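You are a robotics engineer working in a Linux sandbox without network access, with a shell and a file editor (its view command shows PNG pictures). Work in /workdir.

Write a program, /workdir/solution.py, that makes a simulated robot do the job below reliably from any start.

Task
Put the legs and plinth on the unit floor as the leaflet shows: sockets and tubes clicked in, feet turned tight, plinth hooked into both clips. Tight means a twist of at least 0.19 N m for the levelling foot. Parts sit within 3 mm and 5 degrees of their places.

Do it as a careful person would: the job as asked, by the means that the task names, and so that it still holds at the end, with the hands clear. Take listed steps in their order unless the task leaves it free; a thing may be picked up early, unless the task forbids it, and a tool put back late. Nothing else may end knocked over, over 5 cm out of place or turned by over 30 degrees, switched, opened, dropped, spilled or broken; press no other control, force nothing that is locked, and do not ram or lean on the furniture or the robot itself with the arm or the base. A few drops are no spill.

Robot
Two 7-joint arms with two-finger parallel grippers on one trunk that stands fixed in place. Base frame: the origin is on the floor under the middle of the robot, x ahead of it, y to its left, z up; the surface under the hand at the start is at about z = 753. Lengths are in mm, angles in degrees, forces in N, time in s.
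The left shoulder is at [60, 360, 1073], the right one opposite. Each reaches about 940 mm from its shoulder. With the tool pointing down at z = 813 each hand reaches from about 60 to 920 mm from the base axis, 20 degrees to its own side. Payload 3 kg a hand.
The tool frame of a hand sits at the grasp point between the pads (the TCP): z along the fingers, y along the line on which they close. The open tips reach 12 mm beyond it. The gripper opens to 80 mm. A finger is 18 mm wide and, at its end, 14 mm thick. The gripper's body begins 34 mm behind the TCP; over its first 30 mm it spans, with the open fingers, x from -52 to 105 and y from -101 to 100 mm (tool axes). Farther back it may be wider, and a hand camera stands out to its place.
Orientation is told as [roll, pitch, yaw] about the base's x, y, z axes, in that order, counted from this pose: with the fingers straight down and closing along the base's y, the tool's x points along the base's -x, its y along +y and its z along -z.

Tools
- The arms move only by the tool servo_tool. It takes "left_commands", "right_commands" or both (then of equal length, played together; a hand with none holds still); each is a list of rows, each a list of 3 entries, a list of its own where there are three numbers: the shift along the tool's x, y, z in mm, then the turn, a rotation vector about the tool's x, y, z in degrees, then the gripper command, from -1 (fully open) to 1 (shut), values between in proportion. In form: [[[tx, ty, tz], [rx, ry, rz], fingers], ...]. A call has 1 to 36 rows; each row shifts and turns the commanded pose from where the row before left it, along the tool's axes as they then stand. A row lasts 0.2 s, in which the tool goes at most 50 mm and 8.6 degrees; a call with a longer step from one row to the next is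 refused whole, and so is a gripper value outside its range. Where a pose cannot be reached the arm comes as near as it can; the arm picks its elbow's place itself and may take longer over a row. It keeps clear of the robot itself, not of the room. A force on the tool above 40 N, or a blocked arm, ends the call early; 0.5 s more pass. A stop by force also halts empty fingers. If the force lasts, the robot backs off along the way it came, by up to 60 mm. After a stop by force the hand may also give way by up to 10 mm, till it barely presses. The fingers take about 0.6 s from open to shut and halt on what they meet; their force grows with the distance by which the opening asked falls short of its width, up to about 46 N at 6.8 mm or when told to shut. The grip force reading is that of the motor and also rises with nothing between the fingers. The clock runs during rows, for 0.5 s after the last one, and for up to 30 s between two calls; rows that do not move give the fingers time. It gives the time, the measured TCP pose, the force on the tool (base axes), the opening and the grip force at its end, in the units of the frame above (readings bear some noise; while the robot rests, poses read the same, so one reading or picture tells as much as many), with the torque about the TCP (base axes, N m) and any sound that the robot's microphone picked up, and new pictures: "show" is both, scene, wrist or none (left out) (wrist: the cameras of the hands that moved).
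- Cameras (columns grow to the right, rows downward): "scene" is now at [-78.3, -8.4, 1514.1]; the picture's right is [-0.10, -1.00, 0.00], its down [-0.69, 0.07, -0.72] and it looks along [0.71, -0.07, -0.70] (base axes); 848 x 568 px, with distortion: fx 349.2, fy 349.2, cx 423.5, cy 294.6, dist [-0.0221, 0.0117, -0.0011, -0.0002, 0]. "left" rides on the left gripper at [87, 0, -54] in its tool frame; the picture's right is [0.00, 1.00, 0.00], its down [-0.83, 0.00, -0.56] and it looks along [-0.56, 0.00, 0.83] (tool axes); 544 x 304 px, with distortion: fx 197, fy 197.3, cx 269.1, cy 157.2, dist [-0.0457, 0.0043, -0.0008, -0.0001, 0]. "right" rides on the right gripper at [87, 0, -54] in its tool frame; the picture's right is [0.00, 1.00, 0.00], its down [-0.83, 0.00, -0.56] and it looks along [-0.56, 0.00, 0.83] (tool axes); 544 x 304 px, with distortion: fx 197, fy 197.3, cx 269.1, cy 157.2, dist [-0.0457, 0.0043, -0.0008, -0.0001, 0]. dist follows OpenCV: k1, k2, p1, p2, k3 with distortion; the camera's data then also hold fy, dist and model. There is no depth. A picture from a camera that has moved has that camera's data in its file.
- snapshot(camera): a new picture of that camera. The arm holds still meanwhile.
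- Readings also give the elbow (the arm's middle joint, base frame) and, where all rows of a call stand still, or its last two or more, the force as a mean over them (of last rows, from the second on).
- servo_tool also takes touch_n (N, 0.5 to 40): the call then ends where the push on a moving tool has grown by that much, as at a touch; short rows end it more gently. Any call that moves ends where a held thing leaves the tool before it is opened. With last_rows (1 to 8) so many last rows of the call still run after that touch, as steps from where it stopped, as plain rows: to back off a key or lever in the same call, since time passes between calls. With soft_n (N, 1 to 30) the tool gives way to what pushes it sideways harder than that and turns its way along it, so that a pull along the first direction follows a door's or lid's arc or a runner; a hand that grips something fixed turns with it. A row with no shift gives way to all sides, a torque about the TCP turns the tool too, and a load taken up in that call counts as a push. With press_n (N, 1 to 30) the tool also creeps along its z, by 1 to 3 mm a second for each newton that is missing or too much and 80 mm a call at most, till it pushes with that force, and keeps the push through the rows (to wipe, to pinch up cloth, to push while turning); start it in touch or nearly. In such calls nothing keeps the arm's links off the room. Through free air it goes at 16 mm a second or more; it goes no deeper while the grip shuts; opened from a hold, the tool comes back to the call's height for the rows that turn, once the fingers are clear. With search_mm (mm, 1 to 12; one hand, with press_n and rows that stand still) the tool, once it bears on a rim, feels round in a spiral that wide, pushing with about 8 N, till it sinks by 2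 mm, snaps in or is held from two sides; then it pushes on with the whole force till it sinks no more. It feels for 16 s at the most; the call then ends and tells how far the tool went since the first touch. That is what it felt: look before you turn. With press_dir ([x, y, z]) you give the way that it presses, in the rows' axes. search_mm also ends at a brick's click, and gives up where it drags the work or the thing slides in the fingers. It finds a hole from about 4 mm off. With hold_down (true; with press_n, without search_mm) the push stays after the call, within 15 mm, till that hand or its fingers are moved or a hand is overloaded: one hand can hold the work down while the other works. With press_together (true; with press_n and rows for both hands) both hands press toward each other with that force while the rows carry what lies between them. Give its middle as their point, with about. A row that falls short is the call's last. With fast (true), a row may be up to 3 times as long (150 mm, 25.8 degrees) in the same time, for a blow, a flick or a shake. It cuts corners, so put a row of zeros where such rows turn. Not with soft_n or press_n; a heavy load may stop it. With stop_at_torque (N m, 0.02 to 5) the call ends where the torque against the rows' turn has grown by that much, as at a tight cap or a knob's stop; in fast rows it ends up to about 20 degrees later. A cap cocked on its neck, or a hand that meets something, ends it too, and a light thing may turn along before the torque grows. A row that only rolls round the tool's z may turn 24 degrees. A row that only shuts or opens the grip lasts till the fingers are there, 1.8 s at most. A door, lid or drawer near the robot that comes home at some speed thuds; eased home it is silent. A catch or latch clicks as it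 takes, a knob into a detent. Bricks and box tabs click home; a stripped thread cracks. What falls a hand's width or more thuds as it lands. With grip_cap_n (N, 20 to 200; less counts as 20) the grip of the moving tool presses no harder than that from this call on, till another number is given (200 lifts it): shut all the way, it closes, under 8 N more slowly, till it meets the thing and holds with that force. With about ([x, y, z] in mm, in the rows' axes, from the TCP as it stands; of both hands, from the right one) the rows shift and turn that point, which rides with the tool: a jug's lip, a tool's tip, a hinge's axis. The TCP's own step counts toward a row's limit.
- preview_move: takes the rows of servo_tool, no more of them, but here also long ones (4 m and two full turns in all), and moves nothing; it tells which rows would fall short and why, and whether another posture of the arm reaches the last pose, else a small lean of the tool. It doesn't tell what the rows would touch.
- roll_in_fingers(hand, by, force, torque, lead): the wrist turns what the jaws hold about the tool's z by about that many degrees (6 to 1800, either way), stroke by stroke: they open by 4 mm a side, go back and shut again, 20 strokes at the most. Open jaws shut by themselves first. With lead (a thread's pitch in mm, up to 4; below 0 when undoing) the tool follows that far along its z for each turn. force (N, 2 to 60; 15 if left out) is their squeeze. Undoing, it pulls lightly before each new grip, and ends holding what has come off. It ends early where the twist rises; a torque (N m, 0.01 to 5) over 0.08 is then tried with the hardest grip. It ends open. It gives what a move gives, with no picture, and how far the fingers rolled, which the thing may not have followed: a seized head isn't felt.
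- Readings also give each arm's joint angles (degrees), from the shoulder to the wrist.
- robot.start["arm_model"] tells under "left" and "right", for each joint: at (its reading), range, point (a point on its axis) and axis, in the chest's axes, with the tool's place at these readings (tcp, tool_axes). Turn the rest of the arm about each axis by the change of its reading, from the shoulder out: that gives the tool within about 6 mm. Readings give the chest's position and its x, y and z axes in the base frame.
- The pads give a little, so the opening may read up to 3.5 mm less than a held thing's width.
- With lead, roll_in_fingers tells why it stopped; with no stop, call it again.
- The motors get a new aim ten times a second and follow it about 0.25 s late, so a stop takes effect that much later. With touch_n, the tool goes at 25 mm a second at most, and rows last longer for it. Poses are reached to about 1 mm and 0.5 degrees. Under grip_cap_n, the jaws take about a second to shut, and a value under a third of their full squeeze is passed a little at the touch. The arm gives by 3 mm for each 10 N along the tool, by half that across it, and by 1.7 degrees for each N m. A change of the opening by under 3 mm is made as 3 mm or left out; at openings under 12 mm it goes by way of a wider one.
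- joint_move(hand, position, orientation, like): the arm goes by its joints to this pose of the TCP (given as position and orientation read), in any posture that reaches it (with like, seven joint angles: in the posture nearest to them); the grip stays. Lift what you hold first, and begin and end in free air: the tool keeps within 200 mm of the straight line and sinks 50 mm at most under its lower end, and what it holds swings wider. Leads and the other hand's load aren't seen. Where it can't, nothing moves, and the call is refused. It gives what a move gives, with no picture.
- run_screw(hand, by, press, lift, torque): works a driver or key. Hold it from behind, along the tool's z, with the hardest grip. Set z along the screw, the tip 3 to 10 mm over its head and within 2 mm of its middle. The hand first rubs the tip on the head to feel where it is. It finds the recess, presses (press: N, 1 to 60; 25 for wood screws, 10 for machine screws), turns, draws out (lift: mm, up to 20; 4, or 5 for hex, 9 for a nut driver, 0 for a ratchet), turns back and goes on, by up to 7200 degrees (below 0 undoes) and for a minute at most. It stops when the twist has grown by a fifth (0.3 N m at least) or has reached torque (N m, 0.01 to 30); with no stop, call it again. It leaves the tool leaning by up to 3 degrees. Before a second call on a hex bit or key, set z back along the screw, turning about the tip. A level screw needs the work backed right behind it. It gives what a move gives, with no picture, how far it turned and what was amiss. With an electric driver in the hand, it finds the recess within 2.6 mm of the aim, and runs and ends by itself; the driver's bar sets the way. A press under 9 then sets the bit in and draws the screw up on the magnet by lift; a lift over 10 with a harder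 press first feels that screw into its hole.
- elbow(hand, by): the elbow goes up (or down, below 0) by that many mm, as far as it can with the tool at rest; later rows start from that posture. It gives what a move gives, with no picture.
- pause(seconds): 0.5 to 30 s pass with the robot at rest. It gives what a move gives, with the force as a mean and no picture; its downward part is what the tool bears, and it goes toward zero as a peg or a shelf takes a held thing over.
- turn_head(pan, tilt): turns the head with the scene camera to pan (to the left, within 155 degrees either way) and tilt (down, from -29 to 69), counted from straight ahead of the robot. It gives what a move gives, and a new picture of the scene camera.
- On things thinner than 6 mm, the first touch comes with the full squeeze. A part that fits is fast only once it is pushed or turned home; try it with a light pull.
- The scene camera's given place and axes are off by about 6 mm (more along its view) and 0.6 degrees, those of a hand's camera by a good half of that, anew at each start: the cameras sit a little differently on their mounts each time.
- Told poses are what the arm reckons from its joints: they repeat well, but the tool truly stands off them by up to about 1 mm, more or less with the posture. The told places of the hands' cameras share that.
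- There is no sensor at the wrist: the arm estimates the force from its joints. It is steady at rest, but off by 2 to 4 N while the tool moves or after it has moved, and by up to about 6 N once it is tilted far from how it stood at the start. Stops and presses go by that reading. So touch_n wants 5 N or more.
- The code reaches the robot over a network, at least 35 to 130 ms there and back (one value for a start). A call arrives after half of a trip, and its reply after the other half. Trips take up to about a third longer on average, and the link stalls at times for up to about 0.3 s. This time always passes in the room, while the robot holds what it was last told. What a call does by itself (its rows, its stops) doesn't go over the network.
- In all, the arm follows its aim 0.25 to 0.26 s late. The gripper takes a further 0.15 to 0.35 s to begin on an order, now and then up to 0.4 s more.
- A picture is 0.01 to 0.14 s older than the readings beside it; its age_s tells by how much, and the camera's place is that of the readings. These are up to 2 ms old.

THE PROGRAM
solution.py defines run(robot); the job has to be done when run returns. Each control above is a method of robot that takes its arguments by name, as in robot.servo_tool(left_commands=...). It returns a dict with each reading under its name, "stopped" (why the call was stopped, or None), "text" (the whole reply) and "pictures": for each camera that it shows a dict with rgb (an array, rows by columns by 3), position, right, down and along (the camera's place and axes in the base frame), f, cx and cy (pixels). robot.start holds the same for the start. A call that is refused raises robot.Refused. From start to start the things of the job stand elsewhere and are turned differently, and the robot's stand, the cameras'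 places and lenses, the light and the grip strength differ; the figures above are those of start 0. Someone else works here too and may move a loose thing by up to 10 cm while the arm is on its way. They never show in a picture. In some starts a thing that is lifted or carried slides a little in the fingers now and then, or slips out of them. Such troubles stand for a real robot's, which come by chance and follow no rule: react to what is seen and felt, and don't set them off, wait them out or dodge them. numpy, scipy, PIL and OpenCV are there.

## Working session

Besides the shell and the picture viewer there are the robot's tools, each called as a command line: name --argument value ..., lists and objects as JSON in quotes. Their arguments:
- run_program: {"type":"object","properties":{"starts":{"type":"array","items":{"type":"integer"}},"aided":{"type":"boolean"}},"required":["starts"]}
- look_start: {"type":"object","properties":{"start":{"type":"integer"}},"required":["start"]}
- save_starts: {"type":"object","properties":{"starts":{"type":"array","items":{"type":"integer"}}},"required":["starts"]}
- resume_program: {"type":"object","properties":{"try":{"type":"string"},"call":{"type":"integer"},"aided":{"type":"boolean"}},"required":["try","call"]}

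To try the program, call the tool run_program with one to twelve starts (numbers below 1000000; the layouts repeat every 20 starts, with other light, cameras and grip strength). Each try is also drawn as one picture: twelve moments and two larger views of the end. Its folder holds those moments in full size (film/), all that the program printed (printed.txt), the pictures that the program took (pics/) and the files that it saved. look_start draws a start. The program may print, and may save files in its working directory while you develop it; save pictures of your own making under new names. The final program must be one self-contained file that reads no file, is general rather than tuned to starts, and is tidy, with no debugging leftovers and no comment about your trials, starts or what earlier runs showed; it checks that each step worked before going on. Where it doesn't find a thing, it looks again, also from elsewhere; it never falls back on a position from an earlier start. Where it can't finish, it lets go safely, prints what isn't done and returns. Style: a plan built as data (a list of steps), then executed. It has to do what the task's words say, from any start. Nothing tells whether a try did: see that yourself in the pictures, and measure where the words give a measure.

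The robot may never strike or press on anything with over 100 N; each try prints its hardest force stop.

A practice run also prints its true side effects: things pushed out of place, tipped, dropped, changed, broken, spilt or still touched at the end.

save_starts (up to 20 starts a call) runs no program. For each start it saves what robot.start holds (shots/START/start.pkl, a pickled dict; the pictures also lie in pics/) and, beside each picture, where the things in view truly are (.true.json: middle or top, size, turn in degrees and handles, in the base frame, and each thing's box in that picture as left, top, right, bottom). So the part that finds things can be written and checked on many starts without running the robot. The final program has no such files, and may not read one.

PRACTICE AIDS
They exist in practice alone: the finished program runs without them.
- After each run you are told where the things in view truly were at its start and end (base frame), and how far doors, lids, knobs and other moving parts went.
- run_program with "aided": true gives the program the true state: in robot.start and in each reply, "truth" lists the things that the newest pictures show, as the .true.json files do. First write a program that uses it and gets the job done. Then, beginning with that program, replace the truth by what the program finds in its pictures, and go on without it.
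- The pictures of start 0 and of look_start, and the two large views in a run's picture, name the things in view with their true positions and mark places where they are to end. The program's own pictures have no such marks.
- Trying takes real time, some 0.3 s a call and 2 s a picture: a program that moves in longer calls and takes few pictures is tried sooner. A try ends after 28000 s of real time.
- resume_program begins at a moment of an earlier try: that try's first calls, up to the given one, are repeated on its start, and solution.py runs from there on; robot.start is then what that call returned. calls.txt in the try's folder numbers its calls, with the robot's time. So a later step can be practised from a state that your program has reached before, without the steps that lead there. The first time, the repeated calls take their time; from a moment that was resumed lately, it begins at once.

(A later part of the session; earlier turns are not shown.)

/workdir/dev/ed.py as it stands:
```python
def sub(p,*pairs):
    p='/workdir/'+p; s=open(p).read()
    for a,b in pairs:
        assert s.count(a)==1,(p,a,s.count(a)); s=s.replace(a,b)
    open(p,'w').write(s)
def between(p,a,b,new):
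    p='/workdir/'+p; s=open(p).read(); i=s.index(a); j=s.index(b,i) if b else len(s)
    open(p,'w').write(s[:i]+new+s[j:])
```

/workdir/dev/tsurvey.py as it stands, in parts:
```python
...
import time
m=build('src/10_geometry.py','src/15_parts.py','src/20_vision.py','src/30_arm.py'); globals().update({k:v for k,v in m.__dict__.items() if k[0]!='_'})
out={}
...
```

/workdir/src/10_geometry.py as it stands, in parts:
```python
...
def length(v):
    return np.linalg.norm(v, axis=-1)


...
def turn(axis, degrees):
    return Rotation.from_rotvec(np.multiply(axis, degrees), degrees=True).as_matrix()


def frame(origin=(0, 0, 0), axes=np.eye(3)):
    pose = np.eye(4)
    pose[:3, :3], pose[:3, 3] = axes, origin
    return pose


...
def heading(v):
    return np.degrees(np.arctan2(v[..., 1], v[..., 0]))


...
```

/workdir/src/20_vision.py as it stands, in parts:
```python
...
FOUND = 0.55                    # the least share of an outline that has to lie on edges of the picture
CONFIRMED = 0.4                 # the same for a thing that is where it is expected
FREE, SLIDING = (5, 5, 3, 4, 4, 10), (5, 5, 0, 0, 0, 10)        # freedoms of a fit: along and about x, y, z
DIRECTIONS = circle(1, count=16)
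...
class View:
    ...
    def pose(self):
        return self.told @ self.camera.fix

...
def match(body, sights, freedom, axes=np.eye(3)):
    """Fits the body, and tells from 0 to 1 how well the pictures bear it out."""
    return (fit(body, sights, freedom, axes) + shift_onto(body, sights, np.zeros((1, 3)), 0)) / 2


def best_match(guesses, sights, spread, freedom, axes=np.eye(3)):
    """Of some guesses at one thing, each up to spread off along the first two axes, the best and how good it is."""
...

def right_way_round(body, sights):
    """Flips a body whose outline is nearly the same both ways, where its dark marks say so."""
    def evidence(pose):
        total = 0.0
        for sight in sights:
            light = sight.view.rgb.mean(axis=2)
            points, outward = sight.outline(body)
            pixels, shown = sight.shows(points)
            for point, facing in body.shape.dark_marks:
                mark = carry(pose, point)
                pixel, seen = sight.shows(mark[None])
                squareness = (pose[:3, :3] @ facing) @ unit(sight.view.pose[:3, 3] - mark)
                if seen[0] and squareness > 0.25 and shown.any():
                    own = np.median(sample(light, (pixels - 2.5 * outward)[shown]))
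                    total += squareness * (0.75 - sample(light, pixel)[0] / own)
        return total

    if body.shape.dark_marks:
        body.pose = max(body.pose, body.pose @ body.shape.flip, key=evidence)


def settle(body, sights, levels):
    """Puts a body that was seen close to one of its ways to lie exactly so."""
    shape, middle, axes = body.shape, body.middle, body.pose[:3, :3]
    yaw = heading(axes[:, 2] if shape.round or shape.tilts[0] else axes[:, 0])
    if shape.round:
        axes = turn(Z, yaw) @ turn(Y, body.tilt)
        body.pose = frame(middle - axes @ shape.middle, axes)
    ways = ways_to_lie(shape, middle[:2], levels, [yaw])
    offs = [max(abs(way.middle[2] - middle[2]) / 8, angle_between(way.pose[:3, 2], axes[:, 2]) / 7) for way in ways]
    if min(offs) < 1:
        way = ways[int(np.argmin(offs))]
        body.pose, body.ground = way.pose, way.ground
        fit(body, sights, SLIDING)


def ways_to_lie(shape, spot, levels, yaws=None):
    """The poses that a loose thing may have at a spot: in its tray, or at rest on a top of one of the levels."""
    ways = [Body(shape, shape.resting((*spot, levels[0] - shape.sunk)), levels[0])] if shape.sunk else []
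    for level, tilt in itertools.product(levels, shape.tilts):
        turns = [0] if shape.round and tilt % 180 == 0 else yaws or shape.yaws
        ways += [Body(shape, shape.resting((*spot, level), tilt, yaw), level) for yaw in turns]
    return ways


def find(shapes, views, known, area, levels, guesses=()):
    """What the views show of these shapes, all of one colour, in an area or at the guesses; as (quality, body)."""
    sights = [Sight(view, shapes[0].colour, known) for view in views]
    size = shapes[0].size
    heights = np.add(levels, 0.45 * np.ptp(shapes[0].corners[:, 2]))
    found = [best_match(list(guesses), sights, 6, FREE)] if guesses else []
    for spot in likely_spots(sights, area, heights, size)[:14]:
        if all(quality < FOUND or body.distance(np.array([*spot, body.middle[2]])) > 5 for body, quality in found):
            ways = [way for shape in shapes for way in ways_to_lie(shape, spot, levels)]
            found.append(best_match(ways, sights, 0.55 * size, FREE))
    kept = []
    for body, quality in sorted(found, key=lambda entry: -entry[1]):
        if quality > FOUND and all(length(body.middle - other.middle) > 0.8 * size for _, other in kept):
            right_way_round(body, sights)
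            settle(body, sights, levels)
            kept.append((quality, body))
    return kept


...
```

```bash
cd /workdir && cat src/50_moves.py src/60_steps.py
```

```text
# ---------------------------------------------------------------------------- taking and putting

HOVER = 36.0                                        # how high over a part or a place the hand stops to look
FREE_SPOTS = ((-14, 0, 0), (-60, 0, 0), (30, 0, 0), (-14, 45, 0), (-14, -45, 0))    # on the floor, between the legs


@dataclass
class Move:
    arm: Arm
    part: Body
    grip: Grip
    goal: np.ndarray                                # the pose that the part is taken to
    fits: bool                                      # that pose is its place, not a rest on the floor

    def is_possible(self):
        pick = [] if self.arm.held else [self.part.pose @ self.grip.pose]
        return self.arm.cell.use(self.arm).can_reach(*pick, self.goal @ self.grip.pose)


def rests(cell, shape):
    """Poses on the floor in which a part can wait for a new grip, with their costs: the more upright the better."""
    return [(tilt / 3 + index / 2 + (0 if shape.round else abs(wrap(yaw)) / 15),
             shape.resting(spot, tilt, yaw + heading(cell.floor.pose[:3, 0])))
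            for index, spot in enumerate(carry(cell.floor.pose, FREE_SPOTS)) for tilt in shape.tilts for yaw in ALL_ROUND]


def moves(cell, parts, others, seats=None):
    """The ways to take one of the parts to one of the seats, or else to a rest, that have room among the others.

    The least awkward ones come first."""
    goals = [(0, seat) for seat in seats] if seats else rests(cell, parts[0].shape)
    options, roomy = [], {}
    for arm, part in itertools.product(cell.arms, parts):
        usable = [arm.grip] if arm.held is part else [] if cell.other(arm).held is part else part.shape.grips
        usable = [grip for grip in usable if grip.fits or not seats]
        holds = np.array([grip.pose for grip in usable]).reshape(-1, 4, 4)
        picks, puts = part.pose @ holds, np.array([pose for _, pose in goals]) @ holds[:, None]
        level = np.abs(picks[:, 2, 1]) < 0.2        # the fingers close level
        taking = np.where(arm.held is part, 0, np.where(level, arm.strain(picks), np.inf))
        costs = taking[:, None] + arm.strain(puts) + [cost for cost, _ in goals]
        options += [(costs[i, j], Move(arm, part, usable[i], goals[j][1], bool(seats)))
                    for i, j in np.argwhere(np.isfinite(costs))]

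    def has_room(move, pose, bodies):
        key = (move.arm, move.grip.opening, pose.round(1).tobytes(), len(bodies))
        if key not in roomy:
            roomy[key] = move.arm.room([shifted(pose, Z * rise) for rise in (0, 18, 36, 60)], move.grip.opening, bodies) > 7
        return roomy[key]

    for _, move in sorted(options, key=lambda option: option[0]):
        part, pick = move.part, move.part.pose @ move.grip.pose
        bodies = [body for body in others if body is not part]
        can_take = move.arm.held is part or (has_room(move, pick, bodies + [part]) and
                                             all(max(map(length, difference(pick, tried))) > 20 for tried in cell.missed))
        if can_take and has_room(move, move.goal @ move.grip.pose, bodies):
            if clearance(carry(move.goal, part.shape.surface), [body for body in bodies if body in cell.loose]) > 2:
                yield move


def choose_move(cell, parts, seats):
    """Straight to a seat if a grip suits both ends of the way; else to a rest from which one does; else to any rest."""
    others, leads_on = cell.boards + cell.things, {}

    def helps(move):
        key = move.goal.tobytes()
        if key not in leads_on:
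            leads_on[key] = len(leads_on) < 40 and any(moves(cell, [move.part.at(move.goal)],
                                                             [body for body in others if body is not move.part], seats))
        return leads_on[key]

    for candidates in (moves(cell, parts, others, seats),
                       filter(helps, itertools.islice(moves(cell, parts, others), 400)),
                       moves(cell, parts, others)):
        move = next(filter(Move.is_possible, itertools.islice(candidates, 40)), None)
        if move:
            return move


def take(cell, move):
    """Looks whether the part is still there, grips it and lifts it."""
    arm, part, grip = cell.use(move.arm), move.part, move.grip
    cell.in_work = part
    arm.set_opening(grip.opening)
    arm.travel(shifted(part.pose @ grip.pose, Z * HOVER))
    seen = cell.measure(part, [arm.look()])
    if seen is None or length(part.at(seen).middle - part.middle) > 8:
        cell.lose(part, f"the {part.shape.name} is no longer where it was")
    part.pose = cell.taken_from = seen
    pick = seen @ grip.pose
    cell.missed.append(pick)
    arm.glide(shifted(pick, Z * (HOVER - 8)), pick, row_mm=12)
    arm.set_opening(0)
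    if abs(arm.read("opening") - grip.width) > 3.5:
        arm.set_opening(grip.opening)
        cell.lose(part, f"the fingers did not get hold of the {part.shape.name}")
    cell.missed.clear()
    slid = difference(pick, arm.pose)[0] * (1, 0, 1)            # closing fingers leave no error along their own line
    arm.held, arm.grip, part.ground = part, replace(grip, pose=grip.pose @ frame(slid)), -np.inf
    arm.glide(shifted(arm.aim, Z * HOVER))


def measure_grip(cell, arm, views):
    """Sees how the held part lies in the fingers: it may have slid along them or tipped between them."""
    part, tool = arm.held, arm.pose
    axes = axes_along(tool[:3, 1], np.cross(part.pose[:3, 2], tool[:3, 1]))
    guesses = [part.at(tool @ frame(axes=turn(Y, tip)) @ inverse(arm.grip.pose)) for tip in (0, -12, 12)]
    seen, quality = best_match(guesses, cell.sights(part, views), 10, (4, 4, 1.5, 0, 5, 5), axes)
    if quality < CONFIRMED:
        raise Trouble(f"cannot see how the {part.shape.name} lies in the hand")
    if part.shape is not PLINTH and angle_between(seen.pose[:3, 2], part.pose[:3, 2]) < 4:
        seen, _ = best_match([part.at(part.pose)], cell.sights(part, views), 10, (4, 4, 1.5, 0, 5, 0), axes)
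    part.pose, arm.grip = seen.pose, replace(arm.grip, pose=inverse(seen.pose) @ tool)


def release(arm):
    arm.ease()
    arm.held = None
    arm.set_opening(arm.grip.opening)
    arm.glide(shifted(arm.aim, Z * HOVER))


def lay_down(cell, move):
    arm = move.arm
    arm.travel(shifted(move.goal @ arm.grip.pose, Z * HOVER))
    arm.glide(shifted(move.goal @ arm.grip.pose, Z * 10))
    arm.feel(14)
    move.part.ground = cell.levels[0]
    move.part.pose[2, 3] = move.goal[2, 3]
    release(arm)


def fetch(cell, shape, seats):
    """Takes a part for one of these poses, if need be by way of rests on the floor, and returns its last move."""
    cell.search_for_lost()
    for _ in range(5):
        parts = [part for part in cell.loose if part.shape is shape]
        move = choose_move(cell, [cell.in_work], seats) if cell.in_work in parts else None
        if not move and not any(arm.held for arm in cell.arms):
            move = choose_move(cell, parts, seats)
        if not move:
            raise Trouble(f"there is no way to take a {shape.name} to its place")
        if not move.arm.held:
            take(cell, move)
        if move.fits:
            return move
        lay_down(cell, move)
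    raise Trouble(f"no grip on the {shape.name} suits its place")


# ---------------------------------------------------------------------------- the steps

TAKES = {TUBE: SOCKET, CLIP: TUBE, FOOT: TUBE}      # what each part goes into or onto
EYE_LEAD = 20                   # a clip starts turned back by this much, since its leg turns once the foot is tight
THREAD, THREAD_MM = 1440, 12    # the foot's thread from first bite to its end, in degrees and in mm
TIGHT = 0.19                    # N m
FIRM_PUSH, LONG_STROKE = 30, 285
PLAY = 9                        # how far a part may seem off its place when its leg leans
FOOT_GRIP = FOOT.grips[0]


def offer(cell, shape, corner, yaw=0):
    """Brings a part to just above its place, lined up by one picture of both. Returns the arm."""
    seat = spun(cell.seat(shape, corner), yaw)
    move = fetch(cell, shape, [spun(seat, spin) for spin in ALL_ROUND] if shape.round else [seat])
    arm = move.arm
    taker = cell.fitted[TAKES[shape], corner] if shape in TAKES else Body(HOLE, seat)
    arm.travel(shifted(move.goal @ arm.grip.pose, Z * (shape.entry + (16 if shape in TAKES else 44))))
    views = [arm.look()]
    measure_grip(cell, arm, views)
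    seen = cell.measure(taker, views, 4, (3, 3, 0, 0, 0, 0))
    goal = shifted(move.goal, 0 if seen is None else (seen - taker.pose)[:3, 3]) @ arm.grip.pose
    arm.glide(shifted(goal, Z * (shape.entry + 12)), shifted(goal, Z * (shape.entry + 4)))
    arm.heard = ""
    return arm


def above_seat(cell, part, corner):
    return part.pose[2, 3] - cell.seat(part.shape, corner)[2, 3]


def lower(cell, arm, corner):
    """Lets the held part sink in under a light push. Only where it lands on a rim does the hand feel for the way."""
    part = arm.held
    arm.press(8, (STILL,) * 8)
    if above_seat(cell, part, corner) > part.shape.entry - 5:
        arm.press(8, search_mm=7)
    if above_seat(cell, part, corner) > part.shape.entry - 5:
        raise Trouble(f"the {part.shape.name} does not find its way in")


def leave(cell, arm, corner, rise=0.0):
    """Lets go of a part and looks whether it stays in its place, or by that rise above it."""
    part = arm.held
    release(arm)
    seat = shifted(cell.seat(part.shape, corner), Z * rise)
    part.pose = frame(seat[:3, 3], turn(Z, heading(part.pose[:3, 0])))
    for stations in ((), CLOSE_BY):
        views = arm.look_round(part.middle, stations) or [arm.look()]
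        seen = cell.measure(part, views, 6, (3, 3, 3, 0, 0, 5))
        if seen is not None and length((seen - seat)[:3, 3]) < PLAY:
            part.pose = frame(seat[:3, 3], seen[:3, :3])
            return cell.note_fitted(part, corner)
    cell.lose(part, f"the {part.shape.name} is not in its place")


def click_in(cell, shape, corner):
    arm = offer(cell, shape, corner)
    lower(cell, arm, corner)
    for push in (lambda: arm.press(30, (STILL,) * 6), lambda: arm.press(30, search_mm=3), lambda: arm.feel(15, 40)):
        if "snap" not in arm.heard:
            push()
    if "snap" not in arm.heard:
        raise Trouble(f"the {shape.name} did not click in")
    leave(cell, arm, corner)


def slip_on_clip(cell, corner):
    arm = offer(cell, CLIP, corner, EYE_LEAD)
    lower(cell, arm, corner)
    for force in (8, 20):
        if above_seat(cell, arm.held, corner) > 3:
            arm.press(force, (STILL,) * 12)
    if above_seat(cell, arm.held, corner) > 5:
        raise Trouble("the clip did not slide down to the collar")
    leave(cell, arm, corner)


def start_foot(cell, corner):
    """Sets a foot on its thread. One that has got there already stays: a pull on it would take the tube along."""
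    cell.search_for_lost()
    on_thread = shifted(cell.seat(FOOT, corner), Z * THREAD_MM)
    for foot in cell.loose:
        if foot.shape is FOOT and length((foot.pose - on_thread)[:3, 3]) < PLAY:
            foot.pose = on_thread
            return cell.note_fitted(foot, corner)
    arm = offer(cell, FOOT, corner)
    lower(cell, arm, corner)
    if above_seat(cell, arm.held, corner) > THREAD_MM + 3:
        arm.press(15, (STILL,) * 6)
    leave(cell, arm, corner, THREAD_MM)


def stroke(cell, arm, corner, degrees, force, **options):
    """Grips a foot and turns it clockwise under a push. Tells whether the twist stopped it."""
    foot, (low, high) = cell.fitted[FOOT, corner], arm.twist_range
    twist = np.clip(arm.twist(arm.aim), low, high - degrees)
    arm.roll(twist - arm.twist(arm.aim))
    arm.glide(arm.posed(carry(foot.pose, FOOT_GRIP.pose[:3, 3]), twist=twist))
    arm.set_opening(0)
    if abs(arm.read("opening") - FOOT_GRIP.width) > 3.5:
        arm.set_opening(FOOT_GRIP.opening)
        raise Trouble("the fingers did not get hold of the foot")
    arm.press(force)
    stopped = arm.roll(degrees, press_n=force, **options)
    cell.turned[corner] += arm.twist(arm.pose) - twist
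    foot.pose[2, 3] = cell.seat(FOOT, corner)[2, 3] + THREAD_MM * max(0, 1 - cell.turned[corner] / THREAD)
    arm.ease()
    arm.set_opening(FOOT_GRIP.opening)
    if stopped and "torque" not in stopped:
        raise Trouble(f"the turn of the foot was stopped ({stopped})")
    return bool(stopped)


def eye_heading(cell, arm, corner):
    """Looks past the foot at the clip, and tells how far its eye is turned back from the plinth's side."""
    clip, front = cell.fitted[CLIP, corner], cell.floor.pose[:3, 0]
    facing = np.clip(arm.twist(frame(arm.aim[:3, 3], axes_along(-Z, clip.pose[:3, 0]))), *arm.twist_range)
    for twist in (facing, *np.linspace(*arm.twist_range, 4)):
        arm.roll(twist - arm.twist(arm.aim))
        guesses = [clip.at(spun(clip.pose, yaw)) for yaw in range(0, 360, 10)]
        seen, quality = best_match(guesses, cell.sights(clip, [arm.look()]), 3, (3, 3, 0, 0, 0, 10))
        if quality > CONFIRMED and angle_between(seen.pose[:3, 0], arm.pose[:3, 0]) < 100:
            clip.pose = frame(clip.pose[:3, 3], seen.pose[:3, :3])
            return wrap(heading(clip.pose[:3, 0]) - heading(front))
    raise Trouble("cannot see the clip's eye")


def turn_eye_forward(cell, arm, corner):
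    """Turns the tight foot on, so that the leg and its clip follow, till the eye points to the plinth's side."""
    for _ in range(12):
        lacking = (eye_heading(cell, arm, corner) + 2) % 360 - 2
        if lacking < 1.5:
            return
        stroke(cell, arm, corner, min(LONG_STROKE, lacking), FIRM_PUSH)
    raise Trouble("the clip's eye does not come round to the plinth's side")


def tighten(cell, corner):
    """Screws a foot down till the twist stops it. A firm push keeps the leg from turning along before that."""
    foot = cell.fitted[FOOT, corner]
    arm = cell.nearest_arm(foot.middle)
    arm.set_opening(FOOT_GRIP.opening)
    arm.travel(arm.posed(carry(foot.pose, FOOT_GRIP.pose[:3, 3] + Z * HOVER)))
    arm.glide(shifted(arm.aim, -Z * HOVER), row_mm=12)
    while cell.turned[corner] < THREAD - 50:
        stroke(cell, arm, corner, min(LONG_STROKE, THREAD - 30 - cell.turned[corner]), 12)
    stops = (stroke(cell, arm, corner, degrees, FIRM_PUSH, row_degrees=6, stop_at_torque=TIGHT + margin)
             for degrees, margin in ((60, 0.12), (200, 0.12), (200, 0.1), (200, 0.08), (200, 0.05)))
    if not any(stops):
        raise Trouble("the foot does not get tight")
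    if (CLIP, corner) in cell.fitted:
        turn_eye_forward(cell, arm, corner)
    else:
        stroke(cell, arm, corner, 20, FIRM_PUSH)
    arm.glide(shifted(arm.aim, Z * HOVER))
    seen = cell.measure(foot, [arm.look()], 6, (3, 3, 6, 0, 0, 0))
    if seen is None or above_seat(cell, foot.at(seen), corner) > 4:
        raise Trouble("the foot has not gone down")


def hook_plinth(cell):
    """One hand carries the plinth; the other one's camera tells how it hangs in the fingers."""
    move = fetch(cell, PLINTH, [cell.seat(PLINTH, "front")])
    arm, watcher, plinth = move.arm, cell.other(move.arm), move.part
    arm.travel(shifted(move.goal @ arm.grip.pose, Z * (PLINTH.entry + 12)))
    views = watcher.look_round(move.goal[:3, 3] + (-20, watcher.side * 70, 60), [(220, 10, watcher.side * twist) for twist in (-60, 0, 60, 120)])
    measure_grip(cell, arm, views)
    for corner in PINS:
        cell.measure(cell.fitted[CLIP, corner], views, 3, (3, 3, 0, 0, 0, 5))
    arm.glide(shifted(move.goal @ arm.grip.pose, Z * (PLINTH.entry + 4)))
    watcher.park()
    lower(cell, arm, "front")
    if above_seat(cell, plinth, "front") > 4:
        raise Trouble("the plinth's pins did not go into the eyes")
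    leave(cell, arm, "front")


def clear_hands(cell):
    for arm in cell.arms:
        arm.park()


# ---------------------------------------------------------------------------- the plan

TRIES = 5


@dataclass
class Step:
    text: str
    action: callable
    arguments: tuple = ()


PLAN = [Step("find the unit floor", find_floor),
        Step("find the parts", find_parts),
        *(Step(f"click in the {corner} socket", click_in, (SOCKET, corner)) for corner in HOLES),
        *(Step(f"click in the {corner} tube", click_in, (TUBE, corner)) for corner in HOLES),
        *(Step(f"slip a clip onto the {corner} tube", slip_on_clip, (corner,)) for corner in PINS),
        *(step for corner in HOLES for step in (Step(f"set the {corner} foot into its tube", start_foot, (corner,)),
                                                Step(f"turn the {corner} foot tight", tighten, (corner,)))),
        Step("hook the plinth into both clips", hook_plinth),
        Step("take the hands clear", clear_hands)]


def back_off(cell):
    """After a trouble: no push stays on, empty fingers open, and both hands rise out of the work."""
    for arm in cell.arms:
        arm.ease()
        if not arm.held:
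            arm.set_opening(max(arm.asked_opening, arm.read("opening") + 16))
        arm.aim = arm.pose
        if arm.aim[2, 3] < ROUGH_LEVEL + 180:
            arm.glide(shifted(arm.aim, Z * 45), row_mm=12)


def let_go(cell):
    """Lays down what is held, on the floor or else where it came from."""
    for arm in cell.arms:
        if arm.held:
            back = Move(arm, arm.held, arm.grip, cell.taken_from, fits=False)
            lay_down(cell, next(moves(cell, [arm.held], cell.boards + cell.things), back))


def attempt(cell, step):
    for count in range(TRIES):
        try:
            if count:
                back_off(cell)
            step.action(cell, *step.arguments)
            return True
        except (Trouble, cell.robot.Refused) as trouble:
            print(f"Trying to {step.text}: {trouble}.")
    return False


def run(robot):
    cell = Cell(robot)
    for index, step in enumerate(PLAN):
        if not attempt(cell, step):
            attempt(cell, Step("let go", let_go))
            attempt(cell, PLAN[-1])
            print("Not done: " + "; ".join(step.text for step in PLAN[index:-1]) + ".")
            return
    print("Done: sockets and tubes clicked in, feet tight, plinth hooked into both clips.")
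```

```bash
cd /workdir && cat dev/trace.py dev/ed.py dev/mk.sh dev/lg.sh dev/at.sh; echo ------; cat dev/tplan.py dev/off.py; ls runs | tail -30
```

```text
# ---- dev only
import pickle, time, traceback
def say(*a):
    with open('log.txt','a') as f: print(*[np.round(x,2).tolist() if isinstance(x,(np.ndarray,float,np.floating)) else x for x in a],file=f)
class Traced:
    """dev proxy: logs every call and keeps every picture"""
    def __init__(s,robot):
        s.r=robot; s.start=robot.start; s.Refused=robot.Refused; s.n=0; s.last=robot.start; s.truth=None
        pickle.dump(robot.start,open('start.pkl','wb'))
    def __getattr__(s,name):
        def call(**k):
            l=getattr(s.r,name)(**k); s.n+=1
            if name=='servo_tool':
                h='left' if 'left_commands' in k else 'right'; s.last=l
                extra=[x[:110] for x in l["text"].split('\n') if not x.startswith(('left_','right_','chest','head','time','pictures','stops so')) and 'joints allow' not in x]
                o={a:b for a,b in k.items() if a!='press_dir' and 'commands' not in a}
                say(f"  #{s.n} {l['time']} {h[0]}{len(k[h+'_commands'])} {o or ''} p={l[h+'_position']} o={l[h+'_orientation']} F={l[h+'_contact_force']} Mz={l[h+'_moment'][2]} op={l[h+'_opening']} q467={[l[h+'_joint angles'][i] for i in (3,5,6)]} {extra or ''}".replace(', ',','))
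            if name=='preview_move' and 'short' in l['text']: say(f'  #{s.n} preview',l['text'][:150])
            for cam,p in (l.get('pictures') or {}).items():
                pickle.dump(dict(pic=p,cam=cam,reading={a:b for a,b in s.last.items() if a not in('pictures','arm_model')},truth=l.get('truth')),open(f'v{s.n:04d}_{cam}.pkl','wb')); say(f'  #{s.n} picture {cam}')
                s.truth=l.get('truth')
            return l
        return call
NAME={'socket':'leg socket','tube':'leg tube','foot':'levelling foot','clip':'plinth clip','plinth':'plinth board'}
def describe(b):
    out=f"{b.shape.name} {b.middle.round(1).tolist()} tilt {b.tilt:.0f} yaw {heading(b.pose[:3,0]):.1f}"
    T=[t for t in (R.truth or []) if t['name']==NAME.get(b.shape.name)]
    if T:
        t=min(T,key=lambda t:length(t['centre']-b.middle)); out+=f" ERR {(b.middle-t['centre']).round(1).tolist()} ttilt {t['tilt']}"+('' if b.shape.round else f" tyaw {wrap(t['yaw']+90)}")
    return out
def traced(name,show):
    f=globals()[name]
    def g(*a,**k):
        t=time.process_time(); r=f(*a,**k); show(r,a,time.process_time()-t); return r
    globals()[name]=g
import sys as _sys
def _bm(r,a,t):
    who=_sys._getframe(2).f_code.co_name
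    if who not in('calibrate','find'): say('    MATCH',who,describe(r[0]),f'q {r[1]:.2f}')
traced('best_match',_bm)
traced('find',lambda r,a,t:[say('    FIND',[s.name for s in a[0]],len(r),f'{t:.1f}s')]+[say('       ',describe(b),f'q {q:.2f} g {b.ground:.0f}') for q,b in r])
traced('choose_move',lambda r,a,t:say('    MOVE',r and ('fit' if r.fits else f'rest {r.goal[:3,3].round()} {angle_between(r.goal[:3,2],Z):.0f}'),f'{t:.1f}s',r and (r.arm.name,describe(r.part),r.grip.pose[:3,3].round().tolist(),'pitch',round(angle_between(r.grip.pose[:3,2],-Z)),'twists',[round(float(r.arm.twist(p@r.grip.pose))) for p in(r.part.pose,r.goal)],'spare',[round(float(r.arm.spare_reach(p@r.grip.pose))) for p in(r.part.pose,r.goal)])))
traced('stroke',lambda r,a,t:say('    STROKE',a[2],a[3],a[4],'stop',r,'turned',a[0].turned[a[2]]))
_look=Arm.look
def look(self):
    v=_look(self); v.n=R.n; return v
Arm.look=look
FITS=[]
def keep(who,cell,body,views,**k):
    FITS.append(dict(who=who,shape=body.shape.name,pose=body.pose.copy(),ground=body.ground,ns=[v.n for v in views],things=[(t.shape.name,t.pose.copy(),t.ground) for t in cell.things if t is not body],**k))
    pickle.dump(FITS,open('fits.pkl','wb'))
_measure=Cell.measure
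def measure(self,body,views,*a,**k):
    keep(_sys._getframe(1).f_code.co_name,self,body,views); say('    PRIOR',_sys._getframe(1).f_code.co_name,describe(body)); return _measure(self,body,views,*a,**k)
Cell.measure=measure
_mg=measure_grip
def measure_grip(cell,arm,views):
    keep('grip',cell,arm.held,views,tool=arm.pose); say('    PRIOR grip',describe(arm.held)); return _mg(cell,arm,views)
traced('calibrate',lambda r,a,t:say('    CAL',a[1].pose[:3,3],heading(a[1].pose[:3,0])))
_attempt=attempt
def attempt(cell,step):
    say('STEP',step.text,'#',R.n); ok=_attempt(cell,step)
    try: pickle.dump({'cams':{a.name:(a.camera.white,a.camera.fix) for a in cell.arms},'floor':cell.floor.pose},open('cams.pkl','wb'))
    except Exception: pass
    return ok
_print=print
def print(*a,**k):
    if not k: say('TROUBLE',*a); a=(f'#{R.n}',)+tuple(str(x)[:200] for x in a)
    _print(*a,**k)
_run=run
def run(robot):
    global R
    R=Traced(robot)
    try: _run(R)
    except Exception: say(traceback.format_exc()); raise
def sub(p,*pairs):
    p='/workdir/'+p; s=open(p).read()
    for a,b in pairs:
        assert s.count(a)==1,(p,a,s.count(a)); s=s.replace(a,b)
    open(p,'w').write(s)
def between(p,a,b,new):
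    p='/workdir/'+p; s=open(p).read(); i=s.index(a); j=s.index(b,i) if b else len(s)
    open(p,'w').write(s[:i]+new+s[j:])
#!/bin/sh
# dev/mk.sh [trace] [extra files]
cd /workdir; cat src/*.py > solution.py
if [ "$1" = trace ]; then shift; cat dev/trace.py "$@" >> solution.py; fi
python3 -c "import ast;ast.parse(open('solution.py').read())"; wc -l solution.py
#!/bin/sh
# lg.sh RUN FROM TO : log between two patterns without call lines
sed -n "/$2/,/$3/p" /workdir/runs/$1/log.txt | grep -v "^  #" | sed 's/MATCH //; s/measure_grip/grip/; s/ ttilt/ tt/; s/^ *//' | cut -c1-${4:-190}
#!/bin/sh
# at.sh RUN FROM TO [width]: log between call numbers, short call lines
awk -v a=$2 -v b=$3 '/^  #[0-9]/{n=substr($1,2)+0} n>=a&&n<=b' /workdir/runs/$1/log.txt | grep -v "picture" | sed 's/MATCH //; s/measure_grip/grip/; s/ ttilt/ tt/; s/^ *//; s/ Mz=[^ ]*//; s/ q467=[^ ]*//; s/^\(#[0-9]*\) [0-9.]* /\1 /; s/stopped in row \([0-9]*\) ([a-z ]*): /ST /; s/the force on the tool changed.*/touch/; s/the [a-z]* tool went since the first touch/went/; s/press_n/P/; s/search_mm/S/; s/, /,/g' | tr -d "'" | cut -c1-${4:-175}
------
from data import *
import time
m=build(*sorted(f[9:] for f in glob.glob('/workdir/src/*.py'))); globals().update({k:v for k,v in m.__dict__.items() if k[0]!='_'})
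class Fake:
    start=pickle.load(open('/workdir/shots/0/start.pkl','rb'))
    def preview_move(s,**k): assert len(list(k.values())[0])<=36; return {'text':'ok'}
m.Arm.park=lambda s:None
def mkcell():
    c=Cell(Fake()); c.floor=Body(FLOOR,frame((720,-60,758))); c.boards=[c.floor]; c.add_board((-3000,-3000,-100),(3000,3000,-18)); c.add_board((-165,210,-18),(180,400,0)); c.add_board((-165,-425,-18),(175,-200,0))
    c.fixtures=[Body(LEAFLET,LEAFLET.resting(np.array([1020,-60,740.]),27,10))]+[Body(CLAMP,frame((712,y,740),turn(Z,90))) for y in(100,-220)]
    c.loose=[Body(PLINTH,frame((725,-459.5,758),turn(Z,-90)))]+[Body(CLIP,frame((x,y,758),turn(Z,a))) for x,y,a in((620,-395,-31),(820,-364,21))]
    for i in range(4):
        x=600+85*i; c.loose+=[Body(SOCKET,frame((x,202,758))),Body(FOOT,frame((x,292,743))),Body(TUBE,frame((x,-300,748)))]
    return c
def show(r,t): return r and f"{r.arm.name} {r.part.middle.round()} tilt {r.part.tilt:.0f}->{angle_between(r.goal[:3,2],Z):.0f} at {r.goal[:3,3].round()} grip {r.grip.pose[:3,3].round()} pitch {angle_between(r.grip.pose[:3,2],-Z):.0f} twist {[round(float(r.arm.twist(p@r.grip.pose))) for p in(r.part.pose,r.goal)]} spare {[round(float(r.arm.spare_reach(p@r.grip.pose))) for p in(r.part.pose,r.goal)]} {t:.1f}s"
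def do(c,shape,corner,parts=None,v=True):
    seat=spun(c.seat(shape,corner),20 if shape is CLIP else 0); parts=parts or [p for p in c.loose if p.shape is shape]
    for k in range(5):
        t=time.time(); r=choose_move(c,parts,[spun(seat,a) for a in(ALL_ROUND if shape.round else[0])])
        if v: print(shape.name,corner,r and r.fits,show(r,time.time()-t))
        if not r: return 'X'
        r.part.pose=r.goal; parts=[r.part]
        if r.fits: c.loose.remove(r.part); c.fitted[shape,corner]=r.part; return k
    return 'L'
if __name__=='__main__':
    c=mkcell()
    for shape,cs in((SOCKET,HOLES),(TUBE,HOLES),(CLIP,PINS),(FOOT,HOLES),(PLINTH,['front'])):
        for k in cs: do(c,shape,k)
from tplan import *
import os
SH={s.name:s for s in (SOCKET,TUBE,FOOT,CLIP,PLINTH,CLAMP,LEAFLET,HOLE)}
NAME={'socket':'leg socket','tube':'leg tube','foot':'levelling foot','clip':'plinth clip','plinth':'plinth board'}
def load(run,recal=True):
    S={d['n']:d for d in shots(run)}; C=pickle.load(open(f'/workdir/runs/{run}/cams.pkl','rb')); cams={}
    for k,(w,f) in C['cams'].items(): cams[k]=Camera(); cams[k].white=w; cams[k].fix=f
    floor=Body(FLOOR,C['floor'].copy()); bias=0
    if recal:
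        n1=int(re.search(r'STEP find the parts # (\d+)',open(f'/workdir/runs/{run}/log.txt').read())[1])
        bias=floor.pose[2,3]-758; floor.pose[2,3]=758
        for c in cams.values(): c.fix=np.eye(4)
        calibrate([mkview(m,d,cams[d['cam']]) for n,d in S.items() if n<=n1 and d['cam']!='scene'],floor)
    return S,cams,floor,bias
def truth(d,b):
    if b.shape is HOLE: return min((np.add(h,(720,-60,758)) for h in HOLES.values()),key=lambda h:length(h-b.middle))
    T=[t for t in d['truth'] if t['name']==NAME[b.shape.name]]
    return np.array(min(T,key=lambda t:length(t['centre']-b.middle))['centre']) if T else None
007_start0
008_start0
009_start0
010_start0
011_start2
012_start0
012_start1
012_start3
012_start4
013_start12
013_start13
013_start15
013_start17
013_start18
013_start7
014_start0
014_start1
015_start0
015_start1
016_start1
017_start0
017_start1
017_start2
017_start3
017_start4
017_start5
017_start6
017_start7
018_start6
019_start6
```

```bash
cd /workdir && cat solution.py | head -80; cut -c1-200 runs/019_start6/printed.txt | head -60
```

```text
import numpy as np
from scipy.spatial.transform import Rotation
def run(robot):
    h='right'
    def go(rows,**k):
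        l=robot.servo_tool(**{h+'_commands':rows},**k)
        print(len(rows),{a:b for a,b in k.items() if a!='press_dir'},l[h+'_position'],l[h+'_orientation'],l[h+'_contact_force'],l.get('heard',''),l['stopped'] and l['stopped'][:90]); return l
    S=lambda f,n=1:[[[0,0,0],[0,0,0],f]]*n
    R=Rotation.from_euler('xyz',robot.start[h+'_orientation'],degrees=True).as_matrix()@np.diag([-1,1,-1])
    d=(np.array([0,0,-1])@R).tolist()
    go(S(1,8),press_n=30,press_dir=d,soft_n=2)
    l=robot.pause(seconds=1); print('pause',l[h+'_position'],l[h+'_contact_force'])
    go(S(1,2))
    go(S(1,2))
    go(S(1,8),press_n=30,press_dir=d,soft_n=2)
    go([[[0,0,0],[0,0,1],1]]+S(1,1))
    go(S(1,8),press_n=30,press_dir=d,soft_n=2)
    go(S(-0.4,1))
    go(S(-0.4,3))
    go([[(-10*np.array(d)).tolist(),[0,0,0],-0.4]]+S(-0.4,2))
    go([[(10*np.array(d)).tolist(),[0,0,0],-0.4]]+S(-0.4,2))
    go(S(1,1))
    go(S(1,4),press_n=30,press_dir=d,soft_n=2)
    go([[[0,0,0],[0,0,1],1]]*2+S(1,1),press_n=30,press_dir=d)
    go(S(-0.4,1))
8 {'press_n': 30, 'soft_n': 2} [792.6, -157.8, 779.4] [-0.2, -11.3, 15.0] [-1.8, -1.1, 28.3] snap None
pause [792.6, -157.8, 779.3] [-2.2, -1.0, 28.6]
2 {} [792.6, -157.8, 779.3] [-0.5, -11.2, 15.0] [-1.8, -1.0, 28.1]  None
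2 {} [792.6, -157.8, 779.2] [-0.6, -11.2, 15.0] [-2.1, -1.2, 28.3]  None
8 {'press_n': 30, 'soft_n': 2} [792.6, -157.8, 779.1] [-1.0, -11.4, 14.4] [0.5, 0.1, 27.5]  None
2 {} [792.7, -157.8, 779.1] [-0.9, -11.3, 13.7] [-3.0, 0.3, 31.1]  None
8 {'press_n': 30, 'soft_n': 2} [792.6, -157.8, 779.2] [-0.6, -11.1, 13.4] [-1.6, -0.3, 30.0]  None
1 {} [792.6, -157.8, 779.2] [-0.7, -11.0, 13.4] [-0.3, 0.2, 0.3]  None
3 {} [792.6, -157.9, 779.2] [-0.7, -11.0, 13.4] [-0.3, 0.2, 0.3]  None
3 {} [788.6, -159.0, 772.7] [0.8, -9.9, 13.2] [-1.4, 0.7, 6.4]  None
3 {} [788.6, -159.0, 772.7] [0.8, -10.0, 13.2] [-10.0, -0.2, 22.9]  None
1 {} [788.6, -159.0, 772.7] [0.8, -10.0, 13.2] [-9.9, -0.3, 22.8]  None
4 {'press_n': 30, 'soft_n': 2} [788.6, -159.0, 772.6] [0.7, -10.5, 13.2] [-1.9, 0.5, 29.8]  None
3 {'press_n': 30} [788.6, -158.9, 772.5] [0.6, -10.6, 12.2] [-2.0, 0.8, 29.8]  None
1 {} [788.4, -158.9, 772.6] [0.5, -10.4, 12.1] [0.1, 1.3, 0.5]  None
```

```bash
cd /workdir/dev && cat data.py && cat > e30.py <<'EOF'
from ed import *
between('src/20_vision.py','def right_way_round','def right_way_round','''def match_expected(guesses, sights, spread, freedom, axes=np.eye(3), share=0.3):
    """As best_match, but it stays with the first guess, under a share of the freedom, unless another is clearly better."""
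    expected = guesses[0].at(guesses[0].pose)
    quality = match(expected, sights, share * np.array(freedom), axes)
    other, better = best_match(guesses, sights, spread, freedom, axes)
    return (other, better) if better > quality + CLEARLY else (expected, quality)


''')
sub('src/20_vision.py',('FREE, SLIDING =','CLEARLY = 0.1                   # by how much a less likely pose has to suit the pictures better\nFREE, SLIDING ='))
between('src/20_vision.py','def settle(','def ways_to_lie','''def settle(body, quality, sights, levels):
    """Puts a body in the nearest of its ways to lie, unless the pictures clearly show it otherwise."""
    shape, middle, axes = body.shape, body.middle, body.pose[:3, :3]
    yaw = heading(axes[:, 2] if shape.round or shape.tilts[0] else axes[:, 0])
    if shape.round:
        axes = turn(Z, yaw) @ turn(Y, body.tilt)
        body.pose = frame(middle - axes @ shape.middle, axes)
    ways = [way for way in ways_to_lie(shape, middle[:2], levels, [yaw]) if abs(way.tilt - body.tilt) < 20]
    if ways:
        way, settled = best_match(ways, sights, 0.3 * shape.size, SLIDING)
        if settled > quality - CLEARLY:
            body.pose, body.ground = way.pose, way.ground


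''')
between('src/20_vision.py','            ways = [way for shape in shapes for way in ways_to_lie(shape, spot, levels)]','    kept = []','''            ways = [way for shape in shapes for way in ways_to_lie(shape, spot, levels)]
            for toppled in {way.tilt > 45 for way in ways}:
                body, quality = best_match([way for way in ways if (way.tilt > 45) == toppled], sights, 0.55 * size, FREE)
                found.append((body, quality - CLEARLY * toppled))
''')
sub('src/20_vision.py',('''        if quality > FOUND and all(length(body.middle - other.middle) > 0.8 * size for _, other in kept):
            right_way_round(body, sights)
            settle(body, sights, levels)
''','''        if quality > FOUND and all(length(body.middle - other.middle) > 0.8 * size for _, other in kept):
            right_way_round(body, sights)
            settle(body, sights, levels)
'''))
sub('src/20_vision.py',('def settle(body, quality, sights, levels)','def settle(body, sights, levels)'),('if settled > quality - CLEARLY:','if settled > match(body, sights, FREE) - CLEARLY:'))
EOF
python3 e30.py; sed -n '/^def settle/,/^def white_of/p' ../src/20_vision.py; grep -n "STEP find the parts" -A45 ../runs/017_start5/log.txt | grep -v "  #[0-9]* [0-9]" | cut -c1-150 | head -50
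```

```text
import sys,glob,pickle,re,numpy as np,cv2
def build(*files):
    g={'__name__':'sol'}; import types
    m=types.ModuleType('sol'); sys.modules['sol']=m
    for f in files: exec(compile(open('/workdir/'+f).read(),f,'exec'),m.__dict__)
    return m
def shots(run,cam=None):
    out=[]
    for f in sorted(glob.glob(f'/workdir/runs/{run}/v*_*.pkl')):
        if cam and not f.endswith(cam+'.pkl'): continue
        d=pickle.load(open(f,'rb')); d['n']=int(f.split('/v')[-1][:4]); out.append(d)
    return out
def save(name,im): cv2.imwrite('/workdir/pics/'+name+'.png',im[...,::-1] if im.ndim==3 else im)
def hcat(ims):
    h=max(i.shape[0] for i in ims); return np.hstack([np.pad(i,((0,h-i.shape[0]),(0,3),(0,0))) for i in ims])
def vcat(ims):
    w=max(i.shape[1] for i in ims); return np.vstack([np.pad(i,((0,3),(0,w-i.shape[1]),(0,0))) for i in ims])
def tile(ims,n): return vcat([hcat(ims[k:k+n]) for k in range(0,len(ims),n)])
np.set_printoptions(precision=2,suppress=True,linewidth=170)
def mkview(m,d,cam):
    r=d['reading']; h=d['cam']; F=()
    if h!='scene':
        P=m.frame(r[h+'_position'],m.Rotation.from_euler('xyz',r[h+'_orientation'],degrees=True).as_matrix()@m.FINGERS_DOWN)
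        F=[m.carry(P,f) for c in m.FINGER_OUTLINES for f in m.both_fingers(c,r[h+'_opening'])]
    v=m.View(d['pic'],cam,F)
    if h!='scene': v.tool=P
    return v
def draw(m,sight,bodies,k=1,crop=None,flip=True,gamma=.75):
    v=sight.view; im=(255*np.clip(v.rgb/v.camera.white*.85,0,1)**gamma).astype(np.uint8)
    im[sight.cover<=0]=im[sight.cover<=0]*[1,.8,1]
    im=cv2.resize(im,None,fx=k,fy=k,interpolation=cv2.INTER_CUBIC)
    for b in bodies:
        P,n=sight.outline(b); uv,sh=sight.shows(P)
        for p,s in zip(uv,sh):
            if abs(p).max()<3000: cv2.circle(im,tuple(np.round((p+.5)*k-.5).astype(int).tolist()),1 if k>2 else 0,(0,255,0) if s else (0,0,255),-1)
    if crop:
        c=(v.project(bodies[0].middle)[0]*k).astype(int); im=np.pad(im,((crop,crop),(crop,crop),(0,0))); c=np.clip(c,0,[im.shape[1]-2*crop,im.shape[0]-2*crop]); im=im[c[1]:c[1]+2*crop,c[0]:c[0]+2*crop]
    return np.ascontiguousarray(im[::-1,::-1] if flip else im)
def settle(body, sights, levels):
    """Puts a body in the nearest of its ways to lie, unless the pictures clearly show it otherwise."""
    shape, middle, axes = body.shape, body.middle, body.pose[:3, :3]
    yaw = heading(axes[:, 2] if shape.round or shape.tilts[0] else axes[:, 0])
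    if shape.round:
        axes = turn(Z, yaw) @ turn(Y, body.tilt)
        body.pose = frame(middle - axes @ shape.middle, axes)
    ways = [way for way in ways_to_lie(shape, middle[:2], levels, [yaw]) if abs(way.tilt - body.tilt) < 20]
    if ways:
        way, settled = best_match(ways, sights, 0.3 * shape.size, SLIDING)
        if settled > match(body, sights, FREE) - CLEARLY:
            body.pose, body.ground = way.pose, way.ground


def ways_to_lie(shape, spot, levels, yaws=None):
    """The poses that a loose thing may have at a spot: in its tray, or at rest on a top of one of the levels."""
    ways = [Body(shape, shape.resting((*spot, levels[0] - shape.sunk)), levels[0])] if shape.sunk else []
    for level, tilt in itertools.product(levels, shape.tilts):
        turns = [0] if shape.round and tilt % 180 == 0 else yaws or shape.yaws
        ways += [Body(shape, shape.resting((*spot, level), tilt, yaw), level) for yaw in turns]
    return ways


def find(shapes, views, known, area, levels, guesses=()):
    """What the views show of these shapes, all of one colour, in an area or at the guesses; as (quality, body)."""
    sights = [Sight(view, shapes[0].colour, known) for view in views]
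    size = shapes[0].size
    heights = np.add(levels, 0.45 * np.ptp(shapes[0].corners[:, 2]))
    found = [best_match(list(guesses), sights, 6, FREE)] if guesses else []
    for spot in likely_spots(sights, area, heights, size)[:14]:
        if all(quality < FOUND or body.distance(np.array([*spot, body.middle[2]])) > 5 for body, quality in found):
            ways = [way for shape in shapes for way in ways_to_lie(shape, spot, levels)]
            for toppled in {way.tilt > 45 for way in ways}:
                body, quality = best_match([way for way in ways if (way.tilt > 45) == toppled], sights, 0.55 * size, FREE)
                found.append((body, quality - CLEARLY * toppled))
    kept = []
    for body, quality in sorted(found, key=lambda entry: -entry[1]):
        if quality > FOUND and all(length(body.middle - other.middle) > 0.8 * size for _, other in kept):
            right_way_round(body, sights)
            settle(body, sights, levels)
            kept.append((quality, body))
    return kept


def white_of(views, floor):
37:STEP find the parts # 40
39-  #43 picture right
41-  #46 picture right
43-  #49 picture right
47-  #54 picture left
49-  #57 picture left
51-  #60 picture left
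52-    FIND ['plinth'] 1 2.0s
53-        plinth [724.7, -452.8, 805.5] tilt 0 yaw -90.1 ERR [-0.3, -1.8, -1.5] ttilt 0 tyaw -90.0 q 0.68 g 757
54-    FIND ['plinth'] 0 2.0s
55-    FIND ['socket', 'foot'] 0 1.5s
56-    FIND ['socket', 'foot'] 8 4.4s
57-        socket [686.2, 202.2, 763.5] tilt 0 yaw 1.4 ERR [1.2, 0.2, -1.5] ttilt 0 q 0.91 g 757
58-        socket [600.5, 201.6, 763.5] tilt 0 yaw 2.4 ERR [0.5, -0.4, -1.5] ttilt 0 q 0.90 g 757
59-        socket [685.6, 292.2, 784.9] tilt 178 yaw -148.4 ERR [0.6, 90.2, 19.9] ttilt 0 q 0.90 g 757
60-        socket [856.6, 202.1, 763.5] tilt 0 yaw -7.8 ERR [1.6, 0.1, -1.5] ttilt 0 q 0.89 g 757
61-        socket [771.4, 202.1, 763.5] tilt 0 yaw 4.9 ERR [1.4, 0.1, -1.5] ttilt 0 q 0.89 g 757
62-        foot [600.4, 292.1, 768.0] tilt 0 yaw -2.2 ERR [0.4, 0.1, -1.0] ttilt 0 q 0.88 g 757
63-        foot [770.6, 292.2, 768.0] tilt 0 yaw 0.8 ERR [0.6, 0.2, -1.0] ttilt 0 q 0.88 g 757
64-        foot [855.5, 292.3, 768.0] tilt 0 yaw -7.1 ERR [0.5, 0.3, -1.0] ttilt 0 q 0.85 g 757
65-    FIND ['tube'] 4 2.2s
66-        tube [684.3, -301.1, 783.5] tilt 0 yaw -9.2 ERR [-0.7, -1.1, -1.5] ttilt 0 q 0.82 g 757
67-        tube [599.5, -301.2, 783.5] tilt 0 yaw -4.3 ERR [-0.5, -1.2, -1.5] ttilt 0 q 0.81 g 757
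68-        tube [768.9, -301.5, 783.5] tilt 0 yaw 5.0 ERR [-1.1, -1.5, -1.5] ttilt 0 q 0.81 g 757
69-        tube [854.2, -301.3, 783.5] tilt 0 yaw 7.7 ERR [-0.8, -1.3, -1.5] ttilt 0 q 0.80 g 757
70-    FIND ['tube'] 0 3.7s
71-    FIND ['clip'] 2 0.8s
72-        clip [763.8, -396.3, 764.5] tilt 0 yaw 5.6 ERR [-1.2, -1.3, -1.5] ttilt 0 tyaw 7.0 q 0.77 g 757
73-        clip [642.8, -396.7, 764.5] tilt 0 yaw 0.7 ERR [-0.2, -1.7, -1.5] ttilt 0 tyaw 0.0 q 0.73 g 757
74-    FIND ['clip'] 0 0.0s
77-  #64 picture right
79-  #67 picture right
81-  #70 picture right
82-    FIND ['foot'] 0 0.4s
```

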